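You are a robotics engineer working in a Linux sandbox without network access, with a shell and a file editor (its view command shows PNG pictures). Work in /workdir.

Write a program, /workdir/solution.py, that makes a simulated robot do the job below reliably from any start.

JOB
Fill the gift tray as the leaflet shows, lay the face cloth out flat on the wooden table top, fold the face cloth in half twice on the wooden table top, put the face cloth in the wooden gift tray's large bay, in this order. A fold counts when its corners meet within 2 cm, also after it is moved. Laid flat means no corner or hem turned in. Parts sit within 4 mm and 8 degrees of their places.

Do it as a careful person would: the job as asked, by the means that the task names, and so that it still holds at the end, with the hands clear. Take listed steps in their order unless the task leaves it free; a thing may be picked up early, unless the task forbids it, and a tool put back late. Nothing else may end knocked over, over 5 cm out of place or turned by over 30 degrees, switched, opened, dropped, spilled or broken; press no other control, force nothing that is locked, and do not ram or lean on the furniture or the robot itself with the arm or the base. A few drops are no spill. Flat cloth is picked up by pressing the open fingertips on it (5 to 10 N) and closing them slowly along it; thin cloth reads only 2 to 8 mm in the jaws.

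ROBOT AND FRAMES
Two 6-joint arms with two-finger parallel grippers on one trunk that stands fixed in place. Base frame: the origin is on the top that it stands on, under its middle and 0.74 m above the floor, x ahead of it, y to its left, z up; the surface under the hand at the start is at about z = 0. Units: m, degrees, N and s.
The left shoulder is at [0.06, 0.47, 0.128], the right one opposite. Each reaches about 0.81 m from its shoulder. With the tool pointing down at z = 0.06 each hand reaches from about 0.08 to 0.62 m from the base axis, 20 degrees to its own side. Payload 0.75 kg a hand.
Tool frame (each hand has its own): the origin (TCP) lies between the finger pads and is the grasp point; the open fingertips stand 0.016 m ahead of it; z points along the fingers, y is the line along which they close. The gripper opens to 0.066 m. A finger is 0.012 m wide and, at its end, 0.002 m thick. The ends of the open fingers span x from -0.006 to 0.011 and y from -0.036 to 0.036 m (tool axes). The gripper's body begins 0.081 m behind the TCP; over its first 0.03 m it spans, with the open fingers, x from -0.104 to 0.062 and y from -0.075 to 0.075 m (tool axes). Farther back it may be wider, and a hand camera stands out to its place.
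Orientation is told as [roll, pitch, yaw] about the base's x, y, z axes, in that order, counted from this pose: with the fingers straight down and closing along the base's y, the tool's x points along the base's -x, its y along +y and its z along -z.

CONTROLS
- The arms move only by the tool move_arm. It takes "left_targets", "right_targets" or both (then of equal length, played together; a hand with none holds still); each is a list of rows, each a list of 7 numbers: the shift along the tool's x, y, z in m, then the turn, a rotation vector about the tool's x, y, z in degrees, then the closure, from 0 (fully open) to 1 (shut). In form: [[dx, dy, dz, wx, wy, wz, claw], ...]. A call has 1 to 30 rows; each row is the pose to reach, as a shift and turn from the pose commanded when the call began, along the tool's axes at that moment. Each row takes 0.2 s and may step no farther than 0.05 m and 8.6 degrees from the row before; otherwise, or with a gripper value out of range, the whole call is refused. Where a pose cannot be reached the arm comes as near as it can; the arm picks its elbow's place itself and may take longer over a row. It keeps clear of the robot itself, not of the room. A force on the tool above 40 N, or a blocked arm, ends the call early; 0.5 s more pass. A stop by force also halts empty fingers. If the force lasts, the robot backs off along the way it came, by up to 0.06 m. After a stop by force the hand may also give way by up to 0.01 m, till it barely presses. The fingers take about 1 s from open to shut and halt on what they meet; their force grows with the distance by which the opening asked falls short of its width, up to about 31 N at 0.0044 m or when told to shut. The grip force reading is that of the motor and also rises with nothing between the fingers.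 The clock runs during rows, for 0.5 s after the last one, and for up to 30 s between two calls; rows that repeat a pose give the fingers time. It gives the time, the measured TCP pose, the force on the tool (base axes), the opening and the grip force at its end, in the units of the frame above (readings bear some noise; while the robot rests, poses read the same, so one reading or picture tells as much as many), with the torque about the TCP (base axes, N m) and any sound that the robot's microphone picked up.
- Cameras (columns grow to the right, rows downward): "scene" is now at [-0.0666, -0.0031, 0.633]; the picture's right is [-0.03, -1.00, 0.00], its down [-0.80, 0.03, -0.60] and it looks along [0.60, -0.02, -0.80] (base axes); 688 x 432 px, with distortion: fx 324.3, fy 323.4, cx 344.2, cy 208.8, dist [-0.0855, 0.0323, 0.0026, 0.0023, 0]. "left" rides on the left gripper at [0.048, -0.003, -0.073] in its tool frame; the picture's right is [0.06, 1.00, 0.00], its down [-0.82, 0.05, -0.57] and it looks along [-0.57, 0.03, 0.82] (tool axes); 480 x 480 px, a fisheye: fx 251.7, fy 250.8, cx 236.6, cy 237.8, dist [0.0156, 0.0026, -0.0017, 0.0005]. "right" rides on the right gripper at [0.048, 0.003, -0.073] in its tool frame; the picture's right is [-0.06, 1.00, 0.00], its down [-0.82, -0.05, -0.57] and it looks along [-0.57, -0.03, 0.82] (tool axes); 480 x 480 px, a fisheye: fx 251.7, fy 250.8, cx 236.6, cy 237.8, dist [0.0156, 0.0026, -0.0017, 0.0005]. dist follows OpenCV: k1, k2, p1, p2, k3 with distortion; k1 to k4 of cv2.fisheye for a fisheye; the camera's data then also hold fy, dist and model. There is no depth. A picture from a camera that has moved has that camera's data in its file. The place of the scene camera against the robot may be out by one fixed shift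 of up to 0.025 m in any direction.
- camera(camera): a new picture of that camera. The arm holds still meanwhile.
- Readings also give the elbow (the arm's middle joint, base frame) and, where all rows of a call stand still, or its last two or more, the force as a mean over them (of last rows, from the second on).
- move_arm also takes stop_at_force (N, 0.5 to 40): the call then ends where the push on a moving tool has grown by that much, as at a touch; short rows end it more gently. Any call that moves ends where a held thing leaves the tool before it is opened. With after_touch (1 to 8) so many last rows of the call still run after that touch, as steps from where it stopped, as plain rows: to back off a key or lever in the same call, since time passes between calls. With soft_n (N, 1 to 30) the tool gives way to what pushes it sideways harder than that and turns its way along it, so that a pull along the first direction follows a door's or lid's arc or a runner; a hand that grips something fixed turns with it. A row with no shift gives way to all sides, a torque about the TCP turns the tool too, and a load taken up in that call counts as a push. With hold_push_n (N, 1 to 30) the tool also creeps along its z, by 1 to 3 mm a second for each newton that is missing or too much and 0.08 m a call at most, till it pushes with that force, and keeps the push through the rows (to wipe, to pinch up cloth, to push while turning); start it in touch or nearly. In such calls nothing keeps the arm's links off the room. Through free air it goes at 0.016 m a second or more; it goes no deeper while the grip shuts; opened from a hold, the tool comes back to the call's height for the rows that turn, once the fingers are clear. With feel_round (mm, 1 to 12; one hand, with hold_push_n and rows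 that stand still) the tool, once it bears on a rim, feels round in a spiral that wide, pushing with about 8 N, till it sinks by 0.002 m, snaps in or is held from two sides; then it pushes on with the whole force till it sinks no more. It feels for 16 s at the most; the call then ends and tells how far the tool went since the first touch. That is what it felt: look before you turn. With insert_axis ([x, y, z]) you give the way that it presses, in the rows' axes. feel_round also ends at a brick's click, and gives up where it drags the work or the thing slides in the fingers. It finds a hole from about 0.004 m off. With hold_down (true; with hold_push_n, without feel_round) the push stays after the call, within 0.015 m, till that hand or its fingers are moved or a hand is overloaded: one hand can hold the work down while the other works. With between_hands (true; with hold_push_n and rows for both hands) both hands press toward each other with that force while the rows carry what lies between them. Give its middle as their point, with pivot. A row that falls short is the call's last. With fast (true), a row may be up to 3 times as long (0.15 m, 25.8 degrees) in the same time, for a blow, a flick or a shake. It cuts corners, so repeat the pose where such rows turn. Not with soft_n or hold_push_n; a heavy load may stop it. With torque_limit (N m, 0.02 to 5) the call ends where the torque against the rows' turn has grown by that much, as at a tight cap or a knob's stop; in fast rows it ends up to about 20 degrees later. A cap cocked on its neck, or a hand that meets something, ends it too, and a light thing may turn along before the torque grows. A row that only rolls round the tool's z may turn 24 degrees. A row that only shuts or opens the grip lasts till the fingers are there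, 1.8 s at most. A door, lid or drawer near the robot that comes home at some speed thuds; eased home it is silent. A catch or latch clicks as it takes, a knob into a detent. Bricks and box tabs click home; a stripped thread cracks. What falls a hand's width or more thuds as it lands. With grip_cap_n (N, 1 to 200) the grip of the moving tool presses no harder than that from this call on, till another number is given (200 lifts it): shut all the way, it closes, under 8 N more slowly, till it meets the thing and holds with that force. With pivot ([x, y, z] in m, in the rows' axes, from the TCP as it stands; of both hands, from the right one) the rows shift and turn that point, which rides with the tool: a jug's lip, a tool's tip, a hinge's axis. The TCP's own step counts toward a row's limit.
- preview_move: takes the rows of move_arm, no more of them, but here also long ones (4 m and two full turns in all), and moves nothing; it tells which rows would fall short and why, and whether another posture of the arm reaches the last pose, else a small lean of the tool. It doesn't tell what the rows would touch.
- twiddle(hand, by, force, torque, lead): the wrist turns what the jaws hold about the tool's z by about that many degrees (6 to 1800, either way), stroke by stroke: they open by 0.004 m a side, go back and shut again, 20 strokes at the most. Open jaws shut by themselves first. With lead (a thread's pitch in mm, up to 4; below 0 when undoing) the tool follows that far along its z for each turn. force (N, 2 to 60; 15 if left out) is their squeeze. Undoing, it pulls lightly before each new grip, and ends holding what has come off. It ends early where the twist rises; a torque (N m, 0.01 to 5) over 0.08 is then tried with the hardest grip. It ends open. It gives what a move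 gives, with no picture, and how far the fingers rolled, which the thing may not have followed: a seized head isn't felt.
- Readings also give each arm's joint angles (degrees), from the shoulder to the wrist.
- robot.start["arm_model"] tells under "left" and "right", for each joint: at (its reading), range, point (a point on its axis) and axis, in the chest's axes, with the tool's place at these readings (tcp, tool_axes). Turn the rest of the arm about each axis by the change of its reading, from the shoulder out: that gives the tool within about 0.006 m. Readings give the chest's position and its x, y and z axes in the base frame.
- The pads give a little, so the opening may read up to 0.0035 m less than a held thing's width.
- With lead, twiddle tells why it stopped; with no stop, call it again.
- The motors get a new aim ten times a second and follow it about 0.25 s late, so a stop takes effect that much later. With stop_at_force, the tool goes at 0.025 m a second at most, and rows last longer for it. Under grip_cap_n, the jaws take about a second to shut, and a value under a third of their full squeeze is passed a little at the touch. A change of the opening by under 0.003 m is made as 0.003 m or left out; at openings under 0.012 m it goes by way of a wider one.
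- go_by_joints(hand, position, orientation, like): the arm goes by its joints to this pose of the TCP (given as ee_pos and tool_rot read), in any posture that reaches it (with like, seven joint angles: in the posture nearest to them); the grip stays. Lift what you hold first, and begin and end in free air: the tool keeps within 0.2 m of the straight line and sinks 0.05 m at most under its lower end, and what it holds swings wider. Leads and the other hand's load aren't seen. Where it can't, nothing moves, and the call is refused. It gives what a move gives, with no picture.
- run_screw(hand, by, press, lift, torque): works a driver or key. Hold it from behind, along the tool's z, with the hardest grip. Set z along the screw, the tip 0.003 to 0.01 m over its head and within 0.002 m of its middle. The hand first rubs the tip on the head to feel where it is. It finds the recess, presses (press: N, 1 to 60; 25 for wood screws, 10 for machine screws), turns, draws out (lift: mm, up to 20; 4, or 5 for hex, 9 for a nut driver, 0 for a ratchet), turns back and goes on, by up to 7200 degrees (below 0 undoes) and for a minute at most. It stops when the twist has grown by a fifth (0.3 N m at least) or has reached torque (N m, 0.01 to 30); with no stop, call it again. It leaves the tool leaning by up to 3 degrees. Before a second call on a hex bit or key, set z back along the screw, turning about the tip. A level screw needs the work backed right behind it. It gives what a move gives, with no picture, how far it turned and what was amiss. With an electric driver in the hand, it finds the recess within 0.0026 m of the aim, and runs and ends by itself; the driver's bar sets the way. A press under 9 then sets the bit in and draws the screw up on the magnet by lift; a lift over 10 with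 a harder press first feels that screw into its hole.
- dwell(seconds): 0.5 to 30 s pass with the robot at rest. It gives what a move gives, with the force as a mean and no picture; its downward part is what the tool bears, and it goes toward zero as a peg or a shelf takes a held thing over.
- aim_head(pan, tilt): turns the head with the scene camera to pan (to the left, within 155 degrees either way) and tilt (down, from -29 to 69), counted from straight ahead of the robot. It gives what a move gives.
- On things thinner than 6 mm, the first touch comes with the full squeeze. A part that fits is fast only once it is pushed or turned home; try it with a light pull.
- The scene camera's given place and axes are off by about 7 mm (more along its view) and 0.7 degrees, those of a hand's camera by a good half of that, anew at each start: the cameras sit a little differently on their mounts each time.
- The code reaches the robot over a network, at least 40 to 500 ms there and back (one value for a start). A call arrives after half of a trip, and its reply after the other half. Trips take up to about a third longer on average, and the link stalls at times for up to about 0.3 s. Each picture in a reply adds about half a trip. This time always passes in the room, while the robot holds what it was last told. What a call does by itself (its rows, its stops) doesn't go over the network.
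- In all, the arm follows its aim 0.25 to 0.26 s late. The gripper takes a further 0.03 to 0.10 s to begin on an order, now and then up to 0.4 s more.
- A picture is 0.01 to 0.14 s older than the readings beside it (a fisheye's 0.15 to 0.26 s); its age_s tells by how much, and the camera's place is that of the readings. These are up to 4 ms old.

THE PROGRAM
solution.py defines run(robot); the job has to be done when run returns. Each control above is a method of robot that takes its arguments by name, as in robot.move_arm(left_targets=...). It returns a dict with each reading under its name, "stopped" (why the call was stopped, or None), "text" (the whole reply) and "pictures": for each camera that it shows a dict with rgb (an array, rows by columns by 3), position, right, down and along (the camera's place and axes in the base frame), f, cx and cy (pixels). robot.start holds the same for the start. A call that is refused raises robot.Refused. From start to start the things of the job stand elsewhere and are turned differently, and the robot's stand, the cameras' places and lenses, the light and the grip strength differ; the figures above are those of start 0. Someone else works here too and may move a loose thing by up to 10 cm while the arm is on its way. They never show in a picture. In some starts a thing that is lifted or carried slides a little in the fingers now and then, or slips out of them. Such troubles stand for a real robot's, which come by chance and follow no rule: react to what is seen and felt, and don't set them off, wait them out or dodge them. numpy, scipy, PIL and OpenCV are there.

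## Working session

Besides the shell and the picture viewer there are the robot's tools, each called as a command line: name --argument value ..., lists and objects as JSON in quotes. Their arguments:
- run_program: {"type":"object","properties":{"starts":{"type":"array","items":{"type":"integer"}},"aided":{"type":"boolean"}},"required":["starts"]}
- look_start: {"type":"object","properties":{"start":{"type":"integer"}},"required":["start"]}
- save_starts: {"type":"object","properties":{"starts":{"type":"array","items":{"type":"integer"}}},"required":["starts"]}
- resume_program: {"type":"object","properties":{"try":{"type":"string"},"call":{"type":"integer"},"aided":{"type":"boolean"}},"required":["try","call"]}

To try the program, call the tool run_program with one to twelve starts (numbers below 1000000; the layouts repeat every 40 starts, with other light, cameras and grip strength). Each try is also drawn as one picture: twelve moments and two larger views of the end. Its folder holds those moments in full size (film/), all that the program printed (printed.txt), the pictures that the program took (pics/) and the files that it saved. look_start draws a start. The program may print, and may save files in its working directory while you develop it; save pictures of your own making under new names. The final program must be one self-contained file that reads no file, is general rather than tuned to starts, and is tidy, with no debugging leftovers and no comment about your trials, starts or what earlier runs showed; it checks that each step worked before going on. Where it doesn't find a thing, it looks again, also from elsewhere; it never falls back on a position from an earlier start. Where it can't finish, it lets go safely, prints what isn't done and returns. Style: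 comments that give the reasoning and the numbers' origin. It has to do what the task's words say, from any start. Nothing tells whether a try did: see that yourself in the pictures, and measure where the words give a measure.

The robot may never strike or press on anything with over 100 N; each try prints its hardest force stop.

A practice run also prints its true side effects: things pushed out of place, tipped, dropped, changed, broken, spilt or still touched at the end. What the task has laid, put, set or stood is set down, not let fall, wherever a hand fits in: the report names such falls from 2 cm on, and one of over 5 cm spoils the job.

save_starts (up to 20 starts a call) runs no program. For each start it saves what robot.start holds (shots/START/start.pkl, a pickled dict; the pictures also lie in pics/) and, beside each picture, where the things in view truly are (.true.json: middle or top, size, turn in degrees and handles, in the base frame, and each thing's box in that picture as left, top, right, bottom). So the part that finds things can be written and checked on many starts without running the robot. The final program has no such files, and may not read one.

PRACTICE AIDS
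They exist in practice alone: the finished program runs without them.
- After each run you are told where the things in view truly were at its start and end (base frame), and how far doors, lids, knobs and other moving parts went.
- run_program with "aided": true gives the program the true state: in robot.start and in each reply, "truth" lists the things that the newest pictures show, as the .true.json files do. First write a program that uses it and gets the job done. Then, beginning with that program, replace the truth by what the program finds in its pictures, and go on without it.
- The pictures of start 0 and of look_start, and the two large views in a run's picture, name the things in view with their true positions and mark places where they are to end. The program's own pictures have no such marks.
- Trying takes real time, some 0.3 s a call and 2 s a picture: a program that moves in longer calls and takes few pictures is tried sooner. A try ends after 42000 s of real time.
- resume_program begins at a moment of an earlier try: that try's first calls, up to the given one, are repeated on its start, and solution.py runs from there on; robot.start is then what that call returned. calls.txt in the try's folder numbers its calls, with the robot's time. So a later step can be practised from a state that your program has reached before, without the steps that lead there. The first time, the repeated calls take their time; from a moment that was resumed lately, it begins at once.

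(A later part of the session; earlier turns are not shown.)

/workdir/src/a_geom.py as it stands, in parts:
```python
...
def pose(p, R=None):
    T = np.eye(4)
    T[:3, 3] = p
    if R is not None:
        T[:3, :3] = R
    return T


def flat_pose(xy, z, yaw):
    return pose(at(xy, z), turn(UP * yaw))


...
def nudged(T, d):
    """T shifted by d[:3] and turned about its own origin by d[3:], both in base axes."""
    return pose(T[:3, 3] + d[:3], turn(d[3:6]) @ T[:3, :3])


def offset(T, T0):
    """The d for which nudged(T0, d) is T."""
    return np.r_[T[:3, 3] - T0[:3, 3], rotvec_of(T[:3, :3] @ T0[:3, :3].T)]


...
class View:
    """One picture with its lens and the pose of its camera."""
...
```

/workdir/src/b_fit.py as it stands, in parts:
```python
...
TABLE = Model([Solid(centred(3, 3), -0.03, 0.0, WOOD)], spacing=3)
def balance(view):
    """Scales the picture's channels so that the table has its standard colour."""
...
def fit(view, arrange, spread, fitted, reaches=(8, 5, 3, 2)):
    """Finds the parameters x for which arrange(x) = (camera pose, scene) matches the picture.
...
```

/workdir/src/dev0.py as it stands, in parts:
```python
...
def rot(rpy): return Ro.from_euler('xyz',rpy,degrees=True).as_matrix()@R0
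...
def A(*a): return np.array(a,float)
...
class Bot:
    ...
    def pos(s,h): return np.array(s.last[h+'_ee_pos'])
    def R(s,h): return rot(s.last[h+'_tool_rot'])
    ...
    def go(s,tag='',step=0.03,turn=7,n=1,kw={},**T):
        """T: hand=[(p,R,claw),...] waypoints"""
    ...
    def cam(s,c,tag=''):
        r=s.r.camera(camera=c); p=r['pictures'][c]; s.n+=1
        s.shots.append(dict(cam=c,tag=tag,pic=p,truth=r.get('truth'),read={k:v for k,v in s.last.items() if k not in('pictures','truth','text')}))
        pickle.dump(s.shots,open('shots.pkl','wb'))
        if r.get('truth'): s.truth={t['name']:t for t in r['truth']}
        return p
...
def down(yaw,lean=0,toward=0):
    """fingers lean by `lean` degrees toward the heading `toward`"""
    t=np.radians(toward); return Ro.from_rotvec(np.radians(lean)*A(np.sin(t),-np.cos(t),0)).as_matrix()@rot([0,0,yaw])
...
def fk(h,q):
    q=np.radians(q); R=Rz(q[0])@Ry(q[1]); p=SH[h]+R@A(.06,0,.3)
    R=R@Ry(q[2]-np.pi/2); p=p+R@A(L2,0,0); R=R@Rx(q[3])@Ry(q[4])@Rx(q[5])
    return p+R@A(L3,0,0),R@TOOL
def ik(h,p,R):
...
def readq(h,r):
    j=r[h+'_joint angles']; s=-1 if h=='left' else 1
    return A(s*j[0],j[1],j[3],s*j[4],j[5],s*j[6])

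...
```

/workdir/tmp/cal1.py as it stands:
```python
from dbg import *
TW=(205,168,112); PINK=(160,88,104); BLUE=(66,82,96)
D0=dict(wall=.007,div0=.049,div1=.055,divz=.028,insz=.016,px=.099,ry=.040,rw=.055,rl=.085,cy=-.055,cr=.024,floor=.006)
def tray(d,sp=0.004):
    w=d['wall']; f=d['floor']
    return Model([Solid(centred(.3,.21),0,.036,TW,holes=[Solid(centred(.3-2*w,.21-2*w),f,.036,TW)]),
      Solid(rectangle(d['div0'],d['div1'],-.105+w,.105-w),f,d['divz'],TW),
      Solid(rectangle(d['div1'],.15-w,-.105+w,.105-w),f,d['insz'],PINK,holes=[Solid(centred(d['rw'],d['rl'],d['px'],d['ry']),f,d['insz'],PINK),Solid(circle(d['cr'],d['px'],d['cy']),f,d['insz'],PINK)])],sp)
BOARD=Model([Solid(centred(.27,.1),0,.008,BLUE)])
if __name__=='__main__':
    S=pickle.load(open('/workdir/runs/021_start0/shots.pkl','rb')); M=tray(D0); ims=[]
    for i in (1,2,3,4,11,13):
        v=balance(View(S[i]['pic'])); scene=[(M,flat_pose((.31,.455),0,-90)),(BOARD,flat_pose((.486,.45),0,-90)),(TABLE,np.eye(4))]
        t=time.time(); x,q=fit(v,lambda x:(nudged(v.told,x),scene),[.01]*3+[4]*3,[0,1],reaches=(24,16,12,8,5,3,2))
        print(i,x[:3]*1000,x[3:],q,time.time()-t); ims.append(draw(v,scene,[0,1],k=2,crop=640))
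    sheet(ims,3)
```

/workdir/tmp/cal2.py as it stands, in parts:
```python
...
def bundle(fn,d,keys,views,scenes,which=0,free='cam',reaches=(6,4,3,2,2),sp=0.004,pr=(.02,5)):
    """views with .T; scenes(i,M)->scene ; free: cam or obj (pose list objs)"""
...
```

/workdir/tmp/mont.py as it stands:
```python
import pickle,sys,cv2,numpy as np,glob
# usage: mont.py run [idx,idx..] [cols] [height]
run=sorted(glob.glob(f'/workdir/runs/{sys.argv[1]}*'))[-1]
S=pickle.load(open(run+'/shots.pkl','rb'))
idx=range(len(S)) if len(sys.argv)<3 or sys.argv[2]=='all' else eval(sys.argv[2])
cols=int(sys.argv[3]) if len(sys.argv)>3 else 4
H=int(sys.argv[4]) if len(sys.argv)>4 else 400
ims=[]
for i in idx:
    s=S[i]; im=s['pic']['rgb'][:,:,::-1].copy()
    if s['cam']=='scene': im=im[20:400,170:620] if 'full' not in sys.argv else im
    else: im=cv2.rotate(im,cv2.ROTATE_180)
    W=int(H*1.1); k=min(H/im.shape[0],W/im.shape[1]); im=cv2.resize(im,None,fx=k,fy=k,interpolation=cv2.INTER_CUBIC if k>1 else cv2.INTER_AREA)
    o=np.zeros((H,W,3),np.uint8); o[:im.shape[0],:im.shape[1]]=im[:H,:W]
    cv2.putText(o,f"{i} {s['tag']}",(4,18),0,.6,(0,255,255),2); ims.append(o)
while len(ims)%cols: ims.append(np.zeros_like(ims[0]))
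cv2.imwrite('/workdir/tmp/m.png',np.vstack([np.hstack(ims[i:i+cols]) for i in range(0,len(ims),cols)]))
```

View /workdir/tmp/m.png

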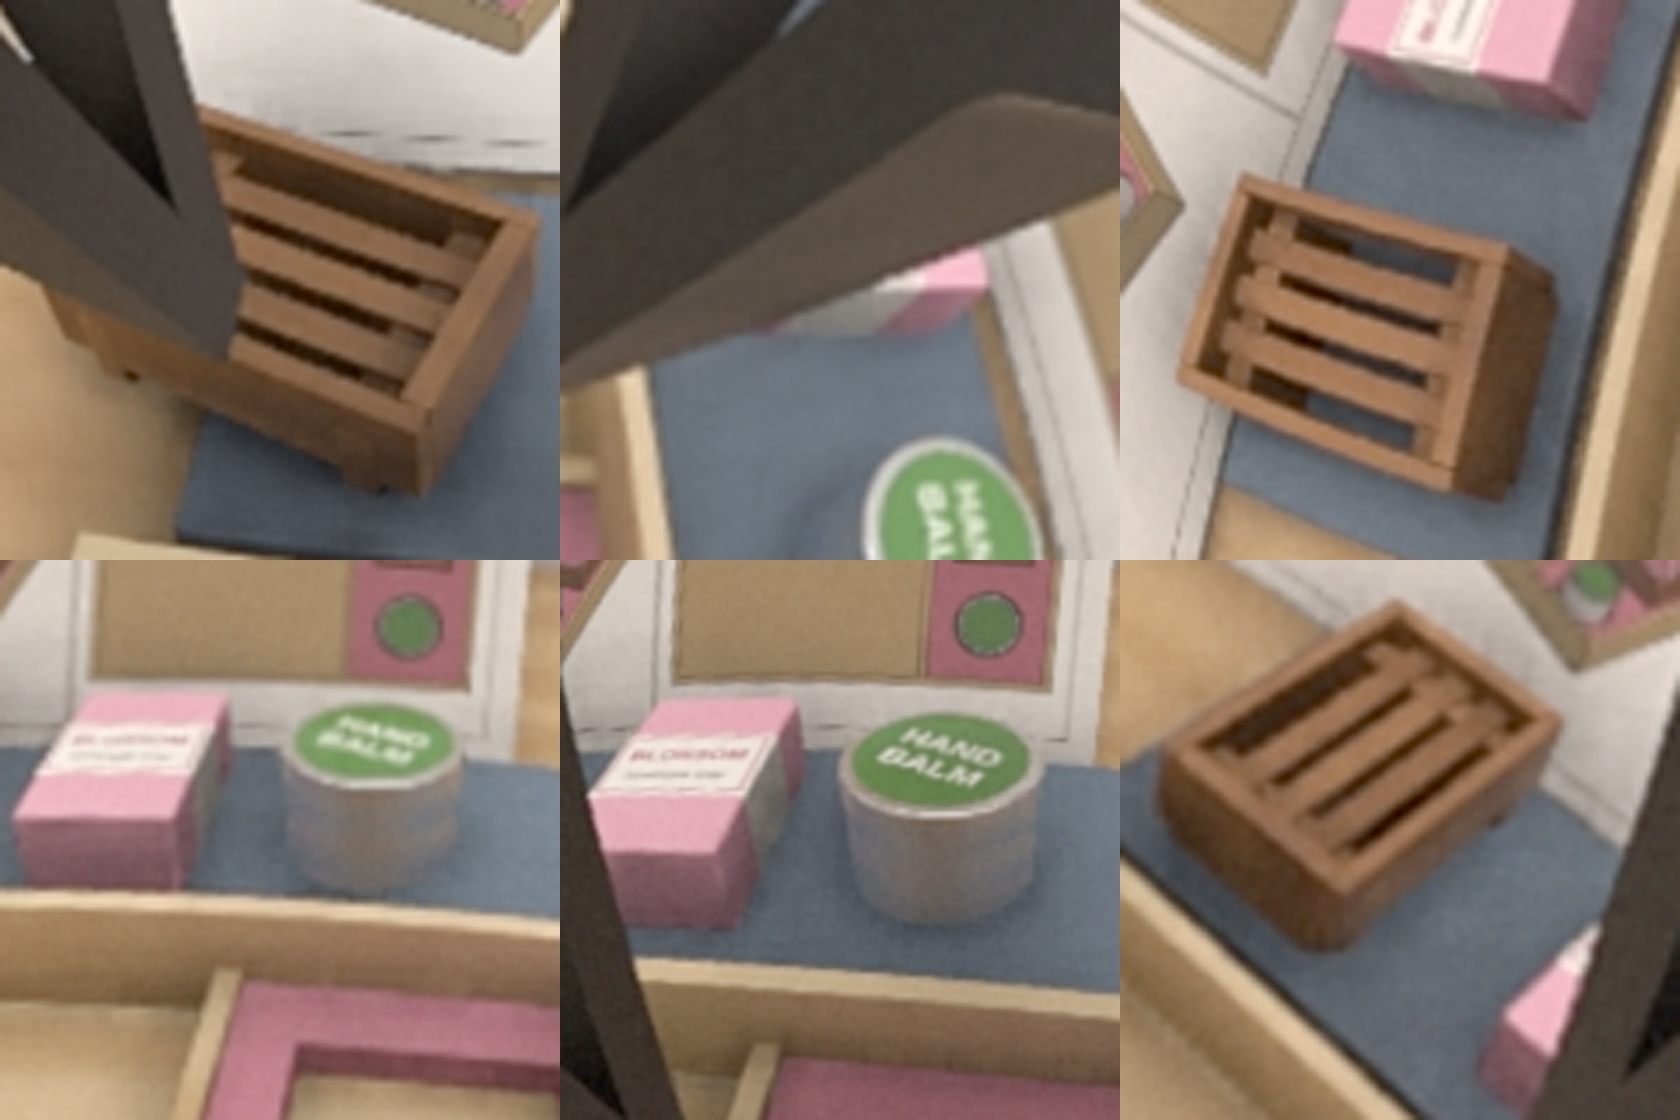

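```bash
cd /workdir
cd tmp && cat > err1.py <<'EOF'
from cal1 import *
from dev0 import fk,readq,rot
d=dict(wall=.006,div0=.050,div1=.056,divz=.020,insz=.016,px=.100,ry=.0363,rw=.058,rl=.088,cy=-.056,cr=.024,floor=.006)
M=tray(d); out={}
for run,tp in (('021_start0',((.31,.455),0,-90)),('021_start3',((.316,.44),0,-90)),('021_start17',((.311,.456),0,-89))):
    S=pickle.load(open(f'/workdir/runs/{run}/shots.pkl','rb')); print(run); out[run]=[]
    for i,s in enumerate(S):
        v=balance(View(s['pic'])); scene=[(M,flat_pose(*tp)),(TABLE,np.eye(4))]
        x,q=fit(v,lambda x:(nudged(v.told,x),scene),[.01]*3+[4]*3,[0],reaches=(24,16,12,8,5,3,2))
        r=s['read']; Tt=pose(r['left_ee_pos'],rot(r['left_tool_rot'])); mount=np.linalg.inv(Tt)@v.told
        e=offset(v.T@np.linalg.inv(mount),Tt) if i else x
        print(f"{s['tag']:22s}",f"{q[0][0]:.2f} {q[0][1]:4d}",'tcp err',(e[:3]*1000).round(1),e[3:].round(1),'q',readq('left',r).round(0))
        if i and q[0][0]>.6 and q[0][1]>200: out[run].append((readq('left',r),Tt,v.told,v.T))
pickle.dump(out,open('err1.pkl','wb'))
EOF
python3 err1.py
```

```text
021_start0
s40                    0.97  870 tcp err [-9.   8.5 -2.3] [-0.5  0.2 -0.7] q [ 43. -26. 112.  -0.  95.  43.]
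0.3 0.46 0.25 0 0      0.93  884 tcp err [ 4.1 -5.2 -4.4] [-3.3 -0.1 -0.3] q [ -3. -23. 108.  -0.  94.  -3.]
0.3 0.35 0.2 0 0       0.85  674 tcp err [ 2.2 -3.9 -3.5] [-3.2  1.1  0.2] q [-25. -18. 113.  -0.  84. -25.]
0.25 0.35 0.12 0 0     0.91  600 tcp err [ 0.8 -5.2 -4.4] [-2.7  1.1  1.1] q [-31. -22. 133.   0.  69. -31.]
0.35 0.35 0.12 0 0     0.85  404 tcp err [ 2.1 -3.7 -4.3] [-3.   0.7  1.2] q [-22.  -6. 118.   0.  68. -22.]
0.35 0.35 0.08 0 0     0.85  342 tcp err [ 3.1 -3.1 -4.5] [-2.8  0.8  1.5] q [-22.  -2. 121.   0.  60. -22.]
0.4 0.41 0.12 0 0      0.93  445 tcp err [ 3.7 -3.6 -4.7] [-3.   0.3  1.1] q [-11.   1. 110.   0.  69. -11.]
0.42 0.54 0.12 0 10    0.90  282 tcp err [ 5.7 -3.1 -3.3] [-2.2 -0.6  1.3] q [ 11.  -1. 113.  -2.  58.  12.]
0.42 0.45 0.12 0 10    0.88  339 tcp err [ 4.2 -2.3 -3.8] [-2.8 -0.3  1.1] q [ -4.  -1. 114.   1.  58.  -5.]
0.42 0.38 0.12 0 10    0.93  314 tcp err [ 3.6 -2.4 -3.6] [-2.5  0.3  1.2] q [-16.  -1. 112.   3.  59. -18.]
0.3 0.46 0.2 45 0      0.95  777 tcp err [ 4.7 -2.8 -4.4] [-3.2  0.3  0.2] q [ -4. -22. 117.  -0.  84. -49.]
0.3 0.35 0.2 90 0      0.97  749 tcp err [-0.3  0.1 -4.1] [-3.   1.4  0.3] q [ -26.  -18.  114.    0.   84. -115.]
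0.3 0.46 0.2 -45 0     0.94  837 tcp err [ 1.7 -7.2 -4.4] [-3.5 -0.2  0.2] q [ -4. -22. 117.  -0.  84.  41.]
0.3 0.51 0.2 -90 0     0.94  912 tcp err [ 0.1 -7.2 -4.5] [-3.6 -0.8  0.3] q [  8. -22. 118.  -0.  84.  98.]
0.3 0.46 0.25 0 0      0.91  868 tcp err [ 3.8 -5.5 -4.2] [-3.2 -0.2 -0.2] q [ -3. -22. 109.  -0.  94.  -3.]
0.3 0.46 0.25 0 -20    0.92  770 tcp err [ 1.8 -4.8 -5.4] [-3.6 -0.1 -0.1] q [ -3. -10. 100.  -1. 110.  -3.]
0.3 0.46 0.2 0 20      0.95  687 tcp err [ 5.  -4.7 -3.2] [-2.8 -0.1  0.3] q [ -5. -36. 129.   2.  67.  -6.]
0.2 0.46 0.15 0 0      0.88  704 tcp err [ 3.5 -7.6 -4.7] [-3.2 -0.2  0.3] q [ -5. -42. 140.  -0.  82.  -5.]
0.35 0.35 0.12 0 0     0.87  393 tcp err [ 3.  -3.8 -4.3] [-2.9  0.7  1.2] q [-21.  -6. 118.   0.  68. -21.]
021_start3
s40                    0.92  826 tcp err [10.3  0.8  0.3] [ 0.3 -0.3 -0.3] q [ 44. -27. 112.  -1.  95.  44.]
0.3 0.44 0.25 0 0      0.91  861 tcp err [-2.9  2.5  5.4] [-2.2 -0.9 -0.7] q [ -7. -22. 108.  -0.  94.  -6.]
0.3 0.34 0.2 0 0       0.85  700 tcp err [-4.2  2.2  5.6] [-2.5 -0.2 -0.4] q [-28. -16. 112.  -0.  84. -28.]
0.25 0.34 0.12 0 0     0.87  607 tcp err [-5.1  0.9  5.5] [-2.3 -0.2 -0. ] q [-34. -20. 132.  -0.  69. -34.]
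0.35 0.34 0.12 0 0     0.87  458 tcp err [-3.7  2.   5.5] [-2.3 -0.4  0. ] q [-24.  -4. 116.  -0.  68. -24.]
0.35 0.34 0.08 0 0     0.86  401 tcp err [-3.6  1.9  4.8] [-2.2 -0.6  0.2] q [-24.  -1. 120.  -0.  61. -24.]
0.4 0.39 0.12 0 0      0.94  440 tcp err [-2.7  2.5  4.5] [-2.1 -0.6 -0. ] q [-13.   2. 109.  -0.  69. -13.]
0.42 0.52 0.12 0 10    0.86  285 tcp err [-2.2  3.5  5.1] [-1.1 -0.9  0.2] q [  9.  -0. 114.  -2.  58.  10.]
0.42 0.43 0.12 0 10    0.87  352 tcp err [-3.1  3.3  4.7] [-1.9 -0.9 -0. ] q [ -7.  -1. 114.   1.  58.  -7.]
0.42 0.36 0.12 0 10    0.93  314 tcp err [-3.6  3.2  4.5] [-2.2 -0.4 -0.1] q [-19.   1. 111.   3.  59. -20.]
0.3 0.44 0.2 45 0      0.92  755 tcp err [-4.  -0.9  5.6] [-1.9 -0.8 -0.5] q [ -7. -21. 117.  -0.  84. -52.]
0.3 0.34 0.2 90 0      0.97  800 tcp err [-4.7 -5.1  5.9] [-1.9 -0.1 -0.4] q [ -28.  -17.  113.   -0.   84. -118.]
0.3 0.44 0.2 -45 0     0.91  848 tcp err [0.7 3.  5.4] [-2.3 -0.7 -0.4] q [ -7. -21. 117.  -0.  84.  38.]
0.3 0.49 0.2 -90 0     0.85  859 tcp err [4.4 1.5 5.4] [-1.9 -0.7 -0.4] q [  5. -22. 118.  -0.  84.  95.]
0.3 0.44 0.25 0 0      0.90  870 tcp err [-2.9  2.6  5.3] [-2.3 -0.9 -0.7] q [ -7. -22. 108.  -0.  94.  -7.]
0.3 0.44 0.25 0 -20    0.93  770 tcp err [-1.2  2.9  4.9] [-2.6 -0.9 -0.4] q [ -6. -10.  99.  -2. 110.  -6.]
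0.3 0.44 0.2 0 20      0.95  729 tcp err [-4.9  2.4  4.7] [-1.9 -0.9 -0.6] q [-10. -35. 129.   3.  67. -10.]
0.2 0.44 0.15 0 0      0.87  686 tcp err [-3.8  1.1  5.2] [-2.2 -0.9 -0.4] q [-12. -41. 140.  -0.  81. -11.]
0.35 0.34 0.12 0 0     0.84  456 tcp err [-3.3  2.   5.3] [-2.3 -0.3  0. ] q [-24.  -4. 116.  -0.  69. -24.]
021_start17
s40                    0.95  853 tcp err [-19.5  -3.    3.1] [-0.3 -0.4  0.5] q [ 44. -26. 112.  -1.  95.  44.]
0.3 0.46 0.25 0 0      0.89  830 tcp err [-2.   4.5  5.6] [-0.5  0.9 -0.2] q [ -2. -23. 109.  -0.  94.  -2.]
0.3 0.36 0.2 0 0       0.82  683 tcp err [-1.1  6.1  5.9] [-0.2  0.8 -0.2] q [-25. -18. 113.  -0.  84. -25.]
0.25 0.36 0.12 0 0     0.89  548 tcp err [-1.4  5.4  5.7] [-0.1  0.6 -0.3] q [-31. -22. 133.  -0.  69. -31.]
0.35 0.36 0.12 0 0     0.86  472 tcp err [-1.2  4.5  5.3] [-0.2  0.8 -0.3] q [-22.  -5. 117.  -0.  68. -22.]
0.35 0.36 0.08 0 0     0.85  388 tcp err [-1.5  4.4  4.7] [-0.2  0.8 -0.3] q [-22.  -2. 121.  -0.  61. -21.]
0.4 0.41 0.12 0 0      0.94  484 tcp err [-1.2  3.5  4.5] [-0.2  0.9 -0.3] q [-11.   1. 110.  -0.  69. -11.]
0.42 0.54 0.12 0 10    0.89  311 tcp err [-2.   1.5  4. ] [-0.2  1.2 -0.3] q [ 11.  -0. 113.  -3.  58.  13.]
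0.42 0.45 0.12 0 10    0.88  384 tcp err [-2.5  3.2  3.8] [-0.3  0.8 -0.4] q [ -4.  -1. 114.   0.  58.  -4.]
0.42 0.38 0.12 0 10    0.92  330 tcp err [-1.7  4.3  3.9] [-0.3  0.9 -0.3] q [-16.  -0. 112.   3.  58. -17.]
0.3 0.46 0.2 45 0      0.91  753 tcp err [-2.8  2.   5.4] [ 0.   0.9 -0.3] q [ -3. -22. 117.  -0.  84. -48.]
0.3 0.36 0.2 90 0      0.95  790 tcp err [-2.2  0.4  5.9] [ 0.8  0.9 -0.2] q [ -25.  -18.  114.   -0.   84. -115.]
0.3 0.46 0.2 -45 0     0.91  838 tcp err [0.9 4.1 4.9] [-0.6  1.3 -0.3] q [ -3. -22. 118.  -0.  84.  42.]
0.3 0.51 0.2 -90 0     0.91  870 tcp err [3.  1.4 5.1] [-0.4  1.8 -0.2] q [  9. -22. 118.  -0.  84.  98.]
0.3 0.46 0.25 0 0      0.90  835 tcp err [-2.2  4.4  5.4] [-0.4  0.8 -0.2] q [ -3. -22. 109.  -0.  94.  -3.]
0.3 0.46 0.25 0 -20    0.90  716 tcp err [0.1 4.1 6.9] [-0.3  0.9 -0.1] q [ -2. -10.  99.  -1. 110.  -2.]
0.3 0.46 0.2 0 20      0.94  725 tcp err [-3.3  4.   3.2] [-0.3  0.8 -0.3] q [ -4. -35. 129.   1.  67.  -4.]
0.2 0.46 0.15 0 0      0.84  629 tcp err [-2.2  4.8  5.3] [-0.4  0.8 -0.3] q [ -5. -42. 140.  -0.  82.  -5.]
0.35 0.36 0.12 0 0     0.85  474 tcp err [-1.   4.6  5.5] [-0.2  0.9 -0.3] q [-21.  -6. 118.  -0.  68. -21.]
```

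```bash
cd /workdir/tmp && cat > err2.py <<'EOF'
from dbg import *
from dev0 import fk,ik
out=pickle.load(open('err1.pkl','rb'))
def FK(q): return pose(*fk('left',q))
for run,D in out.items():
    Q=[ik('left',Tt[:3,3],Tt[:3,:3])[0] for q,Tt,_,_ in D]
    mounts=[np.linalg.inv(Tt)@told for q,Tt,told,T in D]
    print(run,'mount told',mounts[0][:3,3]*1000,'sd',np.std([m[:3,3] for m in mounts],0)*1000)
    def res(x,pr):
        r=[]
        for q,(_,Tt,told,T),m in zip(Q,D,mounts):
            Tm=nudged(FK(q+x[:6]),np.r_[x[12:15],0,0,0])@nudged(m,x[6:12])
            r.append(offset(T,Tm)/np.r_[[.0005]*3,[.12]*3])
        return np.r_[np.concatenate(r),x/pr]
    for name,pr in (('joints+mount',[2]*6+[.004]*3+[.4]*3+[1e-6]*3),('+shift',[2]*6+[.004]*3+[.4]*3+[.005]*3)):
        pr=np.array(pr); s=least_squares(res,np.zeros(15),args=(pr,),x_scale=pr); r=s.fun[:-15].reshape(-1,6)*np.r_[[.5]*3,[.12]*3]
        print(' ',name,'dq',s.x[:6],'mount',s.x[6:9]*1000,s.x[9:12],'shift',s.x[12:]*1000,'\n     rms',np.sqrt((r**2).mean(0)),'max',np.abs(r).max(0))
EOF
python3 err2.py
```

```text
021_start0 mount told [ 48.0696  -4.3489 -73.0275] sd [0.4001 0.2275 0.4389]
  joints+mount dq [ 1.565  -0.0014  0.1497 -3.3157 -0.2621  1.6118] mount [-3.1999 -1.1834  4.0737] [-0.0888 -0.1605  0.0376] shift [0. 0. 0.] 
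     rms [0.6259 1.1957 0.3503 0.1427 0.147  0.043 ] max [1.6403 2.7775 0.9021 0.387  0.3394 0.0851]
  +shift dq [ 0.9417 -0.1459  0.0918 -3.3698 -0.0904  0.9784] mount [-2.9362 -2.1928  3.8554] [-0.1503 -0.1719  0.0558] shift [ 1.3041  4.0385 -1.2463] 
     rms [0.4481 0.6446 0.3372 0.1555 0.1454 0.0485] max [0.9815 1.7983 0.8693 0.486  0.3639 0.0875]
021_start3 mount told [ 47.7967  -4.5008 -72.8316] sd [0.5297 0.3858 0.3666]
  joints+mount dq [ 0.7964 -0.4206  0.2608 -1.7857 -0.7081  1.4362] mount [ 3.8993  4.5581 -4.4571] [ 0.3477 -0.197   0.0034] shift [-0.  0.  0.] 
     rms [0.6704 0.8531 0.6367 0.1406 0.1542 0.0461] max [1.4001 1.456  1.2779 0.4568 0.4497 0.1118]
  +shift dq [ 0.3517 -0.0571 -0.1684 -1.8197 -0.6839  0.9787] mount [ 3.2688  3.7417 -4.3768] [ 0.2999 -0.1835  0.0265] shift [-2.0847  3.5146 -0.3982] 
     rms [0.365  0.5651 0.3091 0.1433 0.1544 0.0517] max [0.769  1.6857 0.7195 0.5128 0.4697 0.1093]
021_start17 mount told [ 47.4773  -3.8921 -73.027 ] sd [0.3626 0.3472 0.3633]
  joints+mount dq [ 0.1328  0.5781 -0.6479  0.023   1.2574  0.4007] mount [ 1.1508  3.8629 -4.4421] [ 0.505  -0.2787 -0.0229] shift [0. 0. 0.] 
     rms [0.6961 1.0641 0.6077 0.1668 0.1407 0.0348] max [1.9957 2.9934 1.309  0.4499 0.3156 0.0684]
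  +shift dq [-0.233  -0.0309 -0.2239 -0.0115  1.4754  0.0549] mount [ 2.2758  3.3412 -4.7233] [ 0.48   -0.3103 -0.033 ] shift [ 4.4742  1.772  -1.0277] 
     rms [0.4232 0.5474 0.3611 0.1738 0.1307 0.042 ] max [0.6655 1.4032 0.7575 0.5167 0.3174 0.081 ]
```

```bash
cd /workdir
cat > solution.py <<'EOF'
import sys; sys.path.insert(0,'/workdir/src')
from dev0 import *
def run(robot):
    b=Bot(robot); D=[]
    b.go('park',step=0.045,left=(A(0.25,0.12,0.15),down(0),0),right=(A(0.3,-0.12,0.15),down(0),0))
    for c in (0,.15,.3,.6,1.):
        b.go('g',left=(None,None,c),right=(None,None,c)); b.last=robot.dwell(seconds=0.5); b.cam('left',str(c)); b.cam('right',str(c))
    b.go('g',left=(A(0.33,0.35,0.09),None,0),right=(A(0.45,-0.2,0.09),None,0))
    q0={h:ik(h,*b.cmd[h])[0] for h in('left','right')}
    for u in [1.5,1.2,.9,.6,.3,0,-.1,-.2,-.3,-.4,-.5,-.6,-.7,-.8,-.8,-.8,-.6,-.4,-.2,0,.1,.2,.3,.4,.5,.6,.7,.8,.9,1,1,-1,1,-1]:
        T={h:fk(h,q0[h]+u*A(1,1,-1,2,2,2)) for h in q0}
        b.go('j',step=.049,turn=8,**T)
        D.append({h:(q0[h]+u*A(1,1,-1,2,2,2),ik(h,b.pos(h),b.R(h))[0],readq(h,b.last),b.last[h+'_force'],b.last['time']) for h in q0})
    pickle.dump(D,open('fr.pkl','wb'))
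EOF
```

```text
(no output)
```

run_program --starts '[0,3]'

```text
start 0: the program ran to its end; ended at 50 s after 56 calls; force stops 0; side effects: none; picture: runs/022_start0/film.png
truly, at the start (base frame, m): wooden gift tray middle [0.31, 0.455, 0.018], turned -90.0 degrees; slatted soap dish middle [0.486, 0.535, 0.024], turned -90.0 degrees; blossom bath soap middle [0.486, 0.445, 0.021], turned -90.0 degrees; hand balm tin middle [0.479, 0.377, 0.025], turned -112.0 degrees; face cloth middle [0.468, -0.38, 0.007], its own corners [[0.454, -0.43, 0.008], [0.617, -0.527, 0.024], [0.384, -0.352, 0.008], [0.354, -0.215, 0.003]], 63% lying open; wooden table top top [0.346, 0.12, 0.0], turned -90.0 degrees; wooden gift tray's large bay top [0.31, 0.502, 0.006], turned -90.0 degrees; gift board middle [0.486, 0.45, 0.004], turned -90.0 degrees; bath gift leaflet middle [0.636, 0.55, 0.133], turned -90.0 degrees; microwave door middle [0.346, -0.804, 0.311], turned to 0.0 degrees (shut 0.0, open 100.0)
truly, at the end (base frame, m): wooden gift tray middle [0.31, 0.455, 0.018], turned -90.0 degrees; slatted soap dish middle [0.486, 0.535, 0.024], turned -90.0 degrees; blossom bath soap middle [0.486, 0.445, 0.021], turned -90.0 degrees; hand balm tin middle [0.479, 0.377, 0.025], turned -112.0 degrees; face cloth middle [0.468, -0.38, 0.007], its own corners [[0.454, -0.43, 0.008], [0.617, -0.527, 0.024], [0.384, -0.352, 0.008], [0.354, -0.215, 0.003]], 63% lying open; wooden table top top [0.346, 0.12, 0.0], turned -90.0 degrees; wooden gift tray's large bay top [0.31, 0.502, 0.006], turned -90.0 degrees; gift board middle [0.486, 0.45, 0.004], turned -90.0 degrees; bath gift leaflet middle [0.636, 0.55, 0.133], turned -90.0 degrees
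truly, parts that move: microwave door turns from 0 (shut) to 100 (open) degrees: 0 at the start, 0 to 0 on the way, 0 at the end

start 3: the program ran to its end; ended at 47 s after 56 calls; force stops 0; side effects: none; picture: runs/022_start3/film.png
truly, at the start (base frame, m): wooden gift tray middle [0.316, 0.44, 0.018], turned -90.0 degrees; slatted soap dish middle [0.485, 0.568, 0.024], turned -19.0 degrees; blossom bath soap middle [0.486, 0.445, 0.021], turned -90.0 degrees; hand balm tin middle [0.486, 0.36, 0.025], turned -90.0 degrees; face cloth middle [0.404, -0.328, 0.007], its own corners [[0.391, -0.378, 0.008], [0.556, -0.472, 0.024], [0.319, -0.301, 0.008], [0.287, -0.164, 0.003]], 62% lying open; wooden table top top [0.346, 0.12, 0.0], turned -90.0 degrees; wooden gift tray's large bay top [0.316, 0.487, 0.006], turned -90.0 degrees; gift board middle [0.486, 0.45, 0.004], turned -90.0 degrees
truly, at the end (base frame, m): wooden gift tray middle [0.316, 0.44, 0.018], turned -90.0 degrees; slatted soap dish middle [0.485, 0.568, 0.024], turned -19.0 degrees; blossom bath soap middle [0.486, 0.445, 0.021], turned -90.0 degrees; hand balm tin middle [0.486, 0.36, 0.025], turned -90.0 degrees; face cloth middle [0.404, -0.328, 0.007], its own corners [[0.391, -0.378, 0.008], [0.556, -0.472, 0.024], [0.319, -0.301, 0.008], [0.287, -0.164, 0.003]], 62% lying open; wooden table top top [0.346, 0.12, 0.0], turned -90.0 degrees; wooden gift tray's large bay top [0.316, 0.487, 0.006], turned -90.0 degrees; gift board middle [0.486, 0.45, 0.004], turned -90.0 degrees; bath gift leaflet middle [0.642, 0.558, 0.133], turned -89.0 degrees
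```

```bash
cd /workdir/tmp && python3 -c "
from dbg import *
for run in ('022_start0','022_start3'):
  D=pickle.load(open(f'/workdir/runs/{run}/fr.pkl','rb')); print(run)
  for d in (D if run[-1]=='0' else D[-4:]):
    print(' | '.join(' '.join(f'{x:5.2f}' for x in d[h][0]-d[h][1])+' :'+' '.join(f'{x:5.2f}' for x in (d[h][1]-D[5][h][0])[:3]) for h in d))
"; python3 mont.py 022_start3 "[0,1,4,6,8,9]" 3 600
```

```text
022_start0
 0.17  0.65 -0.50 -0.02  0.34  0.30 : 1.33  0.85 -1.00 |  0.06 -0.02 -0.25  0.86 -0.06  0.20 : 1.44  1.52 -1.25
-0.04  0.33 -0.14 -0.32 -0.12  0.16 : 1.24  0.87 -1.06 | -0.18 -0.34  0.19  0.22 -0.49 -0.54 : 1.38  1.54 -1.39
-0.04 -0.02  0.17 -0.28 -0.70  0.08 : 0.94  0.92 -1.07 | -0.28 -0.64  0.42  0.40 -0.59 -0.61 : 1.18  1.54 -1.32
-0.08 -0.33  0.47 -0.43 -0.40  0.06 : 0.68  0.93 -1.07 | -0.04 -0.92  0.69  0.19 -0.58 -0.27 : 0.64  1.52 -1.29
 0.08 -0.60  0.53 -0.42 -0.26  0.15 : 0.22  0.90 -0.83 | -0.29 -1.19  0.94  0.30 -0.91 -0.50 : 0.59  1.49 -1.24
-0.25 -0.80  0.64 -0.38 -0.31 -0.27 : 0.25  0.80 -0.64 | -0.22 -1.46  0.56  0.38 -0.33 -0.32 : 0.22  1.46 -0.56
-0.30 -0.79  0.57 -0.52 -0.33 -0.35 : 0.20  0.69 -0.47 | -0.17 -1.49  0.53  0.24 -0.38 -0.38 : 0.07  1.39 -0.43
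-0.18 -0.70  0.38 -0.55 -0.02  0.09 :-0.02  0.50 -0.18 | -0.24 -1.58  0.68  0.34 -0.59 -0.23 : 0.04  1.38 -0.48
-0.12 -0.77  0.48 -0.75 -0.26  0.05 :-0.18  0.47 -0.18 | -0.23 -1.70  0.78  0.40 -0.58 -0.31 :-0.07  1.40 -0.48
-0.11 -0.47  0.20 -0.53 -0.08  0.36 :-0.29  0.07  0.20 | -0.28 -1.75  0.85  0.41 -0.69 -0.52 :-0.12  1.35 -0.45
-0.20 -0.53  0.29 -0.48 -0.33 -0.06 :-0.30  0.03  0.21 |  0.02 -1.51  0.53  0.27 -0.36 -0.35 :-0.52  1.01 -0.03
-0.24 -0.55  0.28 -0.51 -0.09 -0.18 :-0.36 -0.05  0.32 | -0.08 -1.58  0.64  0.28 -0.47 -0.11 :-0.52  0.98 -0.04
-0.31 -0.58  0.32 -0.25 -0.22 -0.27 :-0.39 -0.12  0.38 | -0.16 -1.61  0.58  0.34 -0.38 -0.27 :-0.54  0.91  0.12
-0.30 -0.68  0.39 -0.30 -0.21 -0.24 :-0.50 -0.12  0.41 | -0.21 -1.71  0.74  0.34 -0.52 -0.39 :-0.59  0.91  0.06
-0.26 -0.66  0.34 -0.25 -0.05 -0.13 :-0.54 -0.14  0.46 | -0.21 -1.71  0.74  0.34 -0.52 -0.39 :-0.59  0.91  0.06
-0.26 -0.66  0.34 -0.25 -0.05 -0.13 :-0.54 -0.14  0.46 | -0.21 -1.71  0.74  0.34 -0.52 -0.39 :-0.59  0.91  0.06
-0.09 -0.38  0.08 -0.10  0.11  0.07 :-0.51 -0.22  0.52 | -0.06 -1.15  0.02  0.65  0.08 -0.12 :-0.54  0.55  0.58
 0.05 -0.19 -0.08 -0.01  0.12 -0.03 :-0.45 -0.21  0.48 |  0.08 -0.88 -0.33  0.94  0.01 -0.23 :-0.48  0.48  0.73
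 0.13 -0.03 -0.25 -0.13  0.32 -0.00 :-0.33 -0.17  0.45 |  0.10 -0.67 -0.50  0.76  0.27  0.17 :-0.30  0.47  0.70
-0.05  0.24 -0.29  0.05 -0.04  0.13 : 0.05 -0.24  0.29 |  0.17 -0.44 -0.54  0.68  0.16  0.18 :-0.17  0.44  0.54
 0.02  0.34 -0.21  0.00  0.22  0.01 : 0.08 -0.24  0.11 | -0.02 -0.40 -0.33  0.88  0.12  0.10 : 0.12  0.50  0.23
-0.02  0.46 -0.32  0.09  0.14  0.03 : 0.22 -0.26  0.12 |  0.09 -0.25 -0.22  0.69 -0.30 -0.08 : 0.11  0.45  0.02
-0.13  0.29 -0.25  0.31  0.13 -0.50 : 0.43  0.01 -0.05 |  0.07 -0.21 -0.26  0.88 -0.10 -0.00 : 0.23  0.51 -0.04
 0.02  0.38 -0.36  0.16  0.32 -0.18 : 0.38  0.02 -0.04 |  0.11 -0.08 -0.42  0.79  0.07  0.12 : 0.29  0.48  0.02
 0.07  0.41 -0.45  0.34  0.36 -0.02 : 0.43  0.09 -0.05 |  0.17  0.03 -0.37  0.55  0.05 -0.01 : 0.33  0.47 -0.13
 0.16  0.15 -0.15 -0.10  0.07  0.26 : 0.44  0.45 -0.45 |  0.04  0.14 -0.48  0.74  0.26 -0.13 : 0.56  0.46 -0.12
 0.25  0.20 -0.20 -0.01  0.23  0.49 : 0.45  0.50 -0.50 |  0.16  0.19 -0.36  0.55 -0.06  0.09 : 0.54  0.51 -0.34
 0.23  0.27 -0.36  0.01  0.36  0.16 : 0.57  0.53 -0.44 |  0.15  0.20 -0.32  0.48 -0.10  0.24 : 0.65  0.60 -0.48
 0.03  0.32 -0.45  0.25  0.52  0.04 : 0.87  0.58 -0.45 |  0.12 -0.04  0.00  0.66 -0.33  0.22 : 0.78  0.94 -0.90
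 0.11  0.15 -0.26 -0.09  0.29  0.36 : 0.89  0.85 -0.74 |  0.18  0.02  0.01  0.56 -0.24  0.15 : 0.82  0.98 -1.01
 0.11  0.15 -0.26 -0.09  0.29  0.36 : 0.89  0.85 -0.74 |  0.17  0.01  0.03  0.55 -0.24  0.04 : 0.83  0.99 -1.03
-0.18 -0.64  0.51 -0.56 -0.35 -0.10 :-0.82 -0.36  0.49 | -0.01 -1.46  0.80  0.36 -0.78 -0.41 :-0.99  0.46  0.20
 0.10  0.66 -0.55  0.04  0.32  0.39 : 0.90  0.34 -0.45 | -0.26 -0.05 -0.32  0.70  0.19 -0.01 : 1.26  1.05 -0.68
-0.44 -0.57  0.50 -0.81 -0.41 -0.03 :-0.56 -0.43  0.50 | -0.10 -1.39  0.62  0.28 -0.62 -0.58 :-0.90  0.39  0.38
022_start3
 0.17  0.13 -0.19  0.44  0.11 -0.04 : 0.83  0.87 -0.81 |  0.35  0.41 -0.45 -0.59  0.15  0.69 : 0.65  0.59 -0.55
-0.19 -0.76  0.77 -0.20 -0.68 -0.37 :-0.81 -0.24  0.23 |  0.26 -1.07  0.19 -1.03 -0.40  0.38 :-1.26  0.07  0.81
-0.12  0.43 -0.07  0.45 -0.30 -0.14 : 1.12  0.57 -0.93 | -0.06  0.60 -0.37 -0.25  0.03  0.19 : 1.06  0.40 -0.63
-0.29 -0.52  0.61 -0.14 -0.63 -0.40 :-0.71 -0.48  0.39 |  0.23 -1.13  0.54 -1.03 -0.70  0.15 :-1.23  0.13  0.46
```

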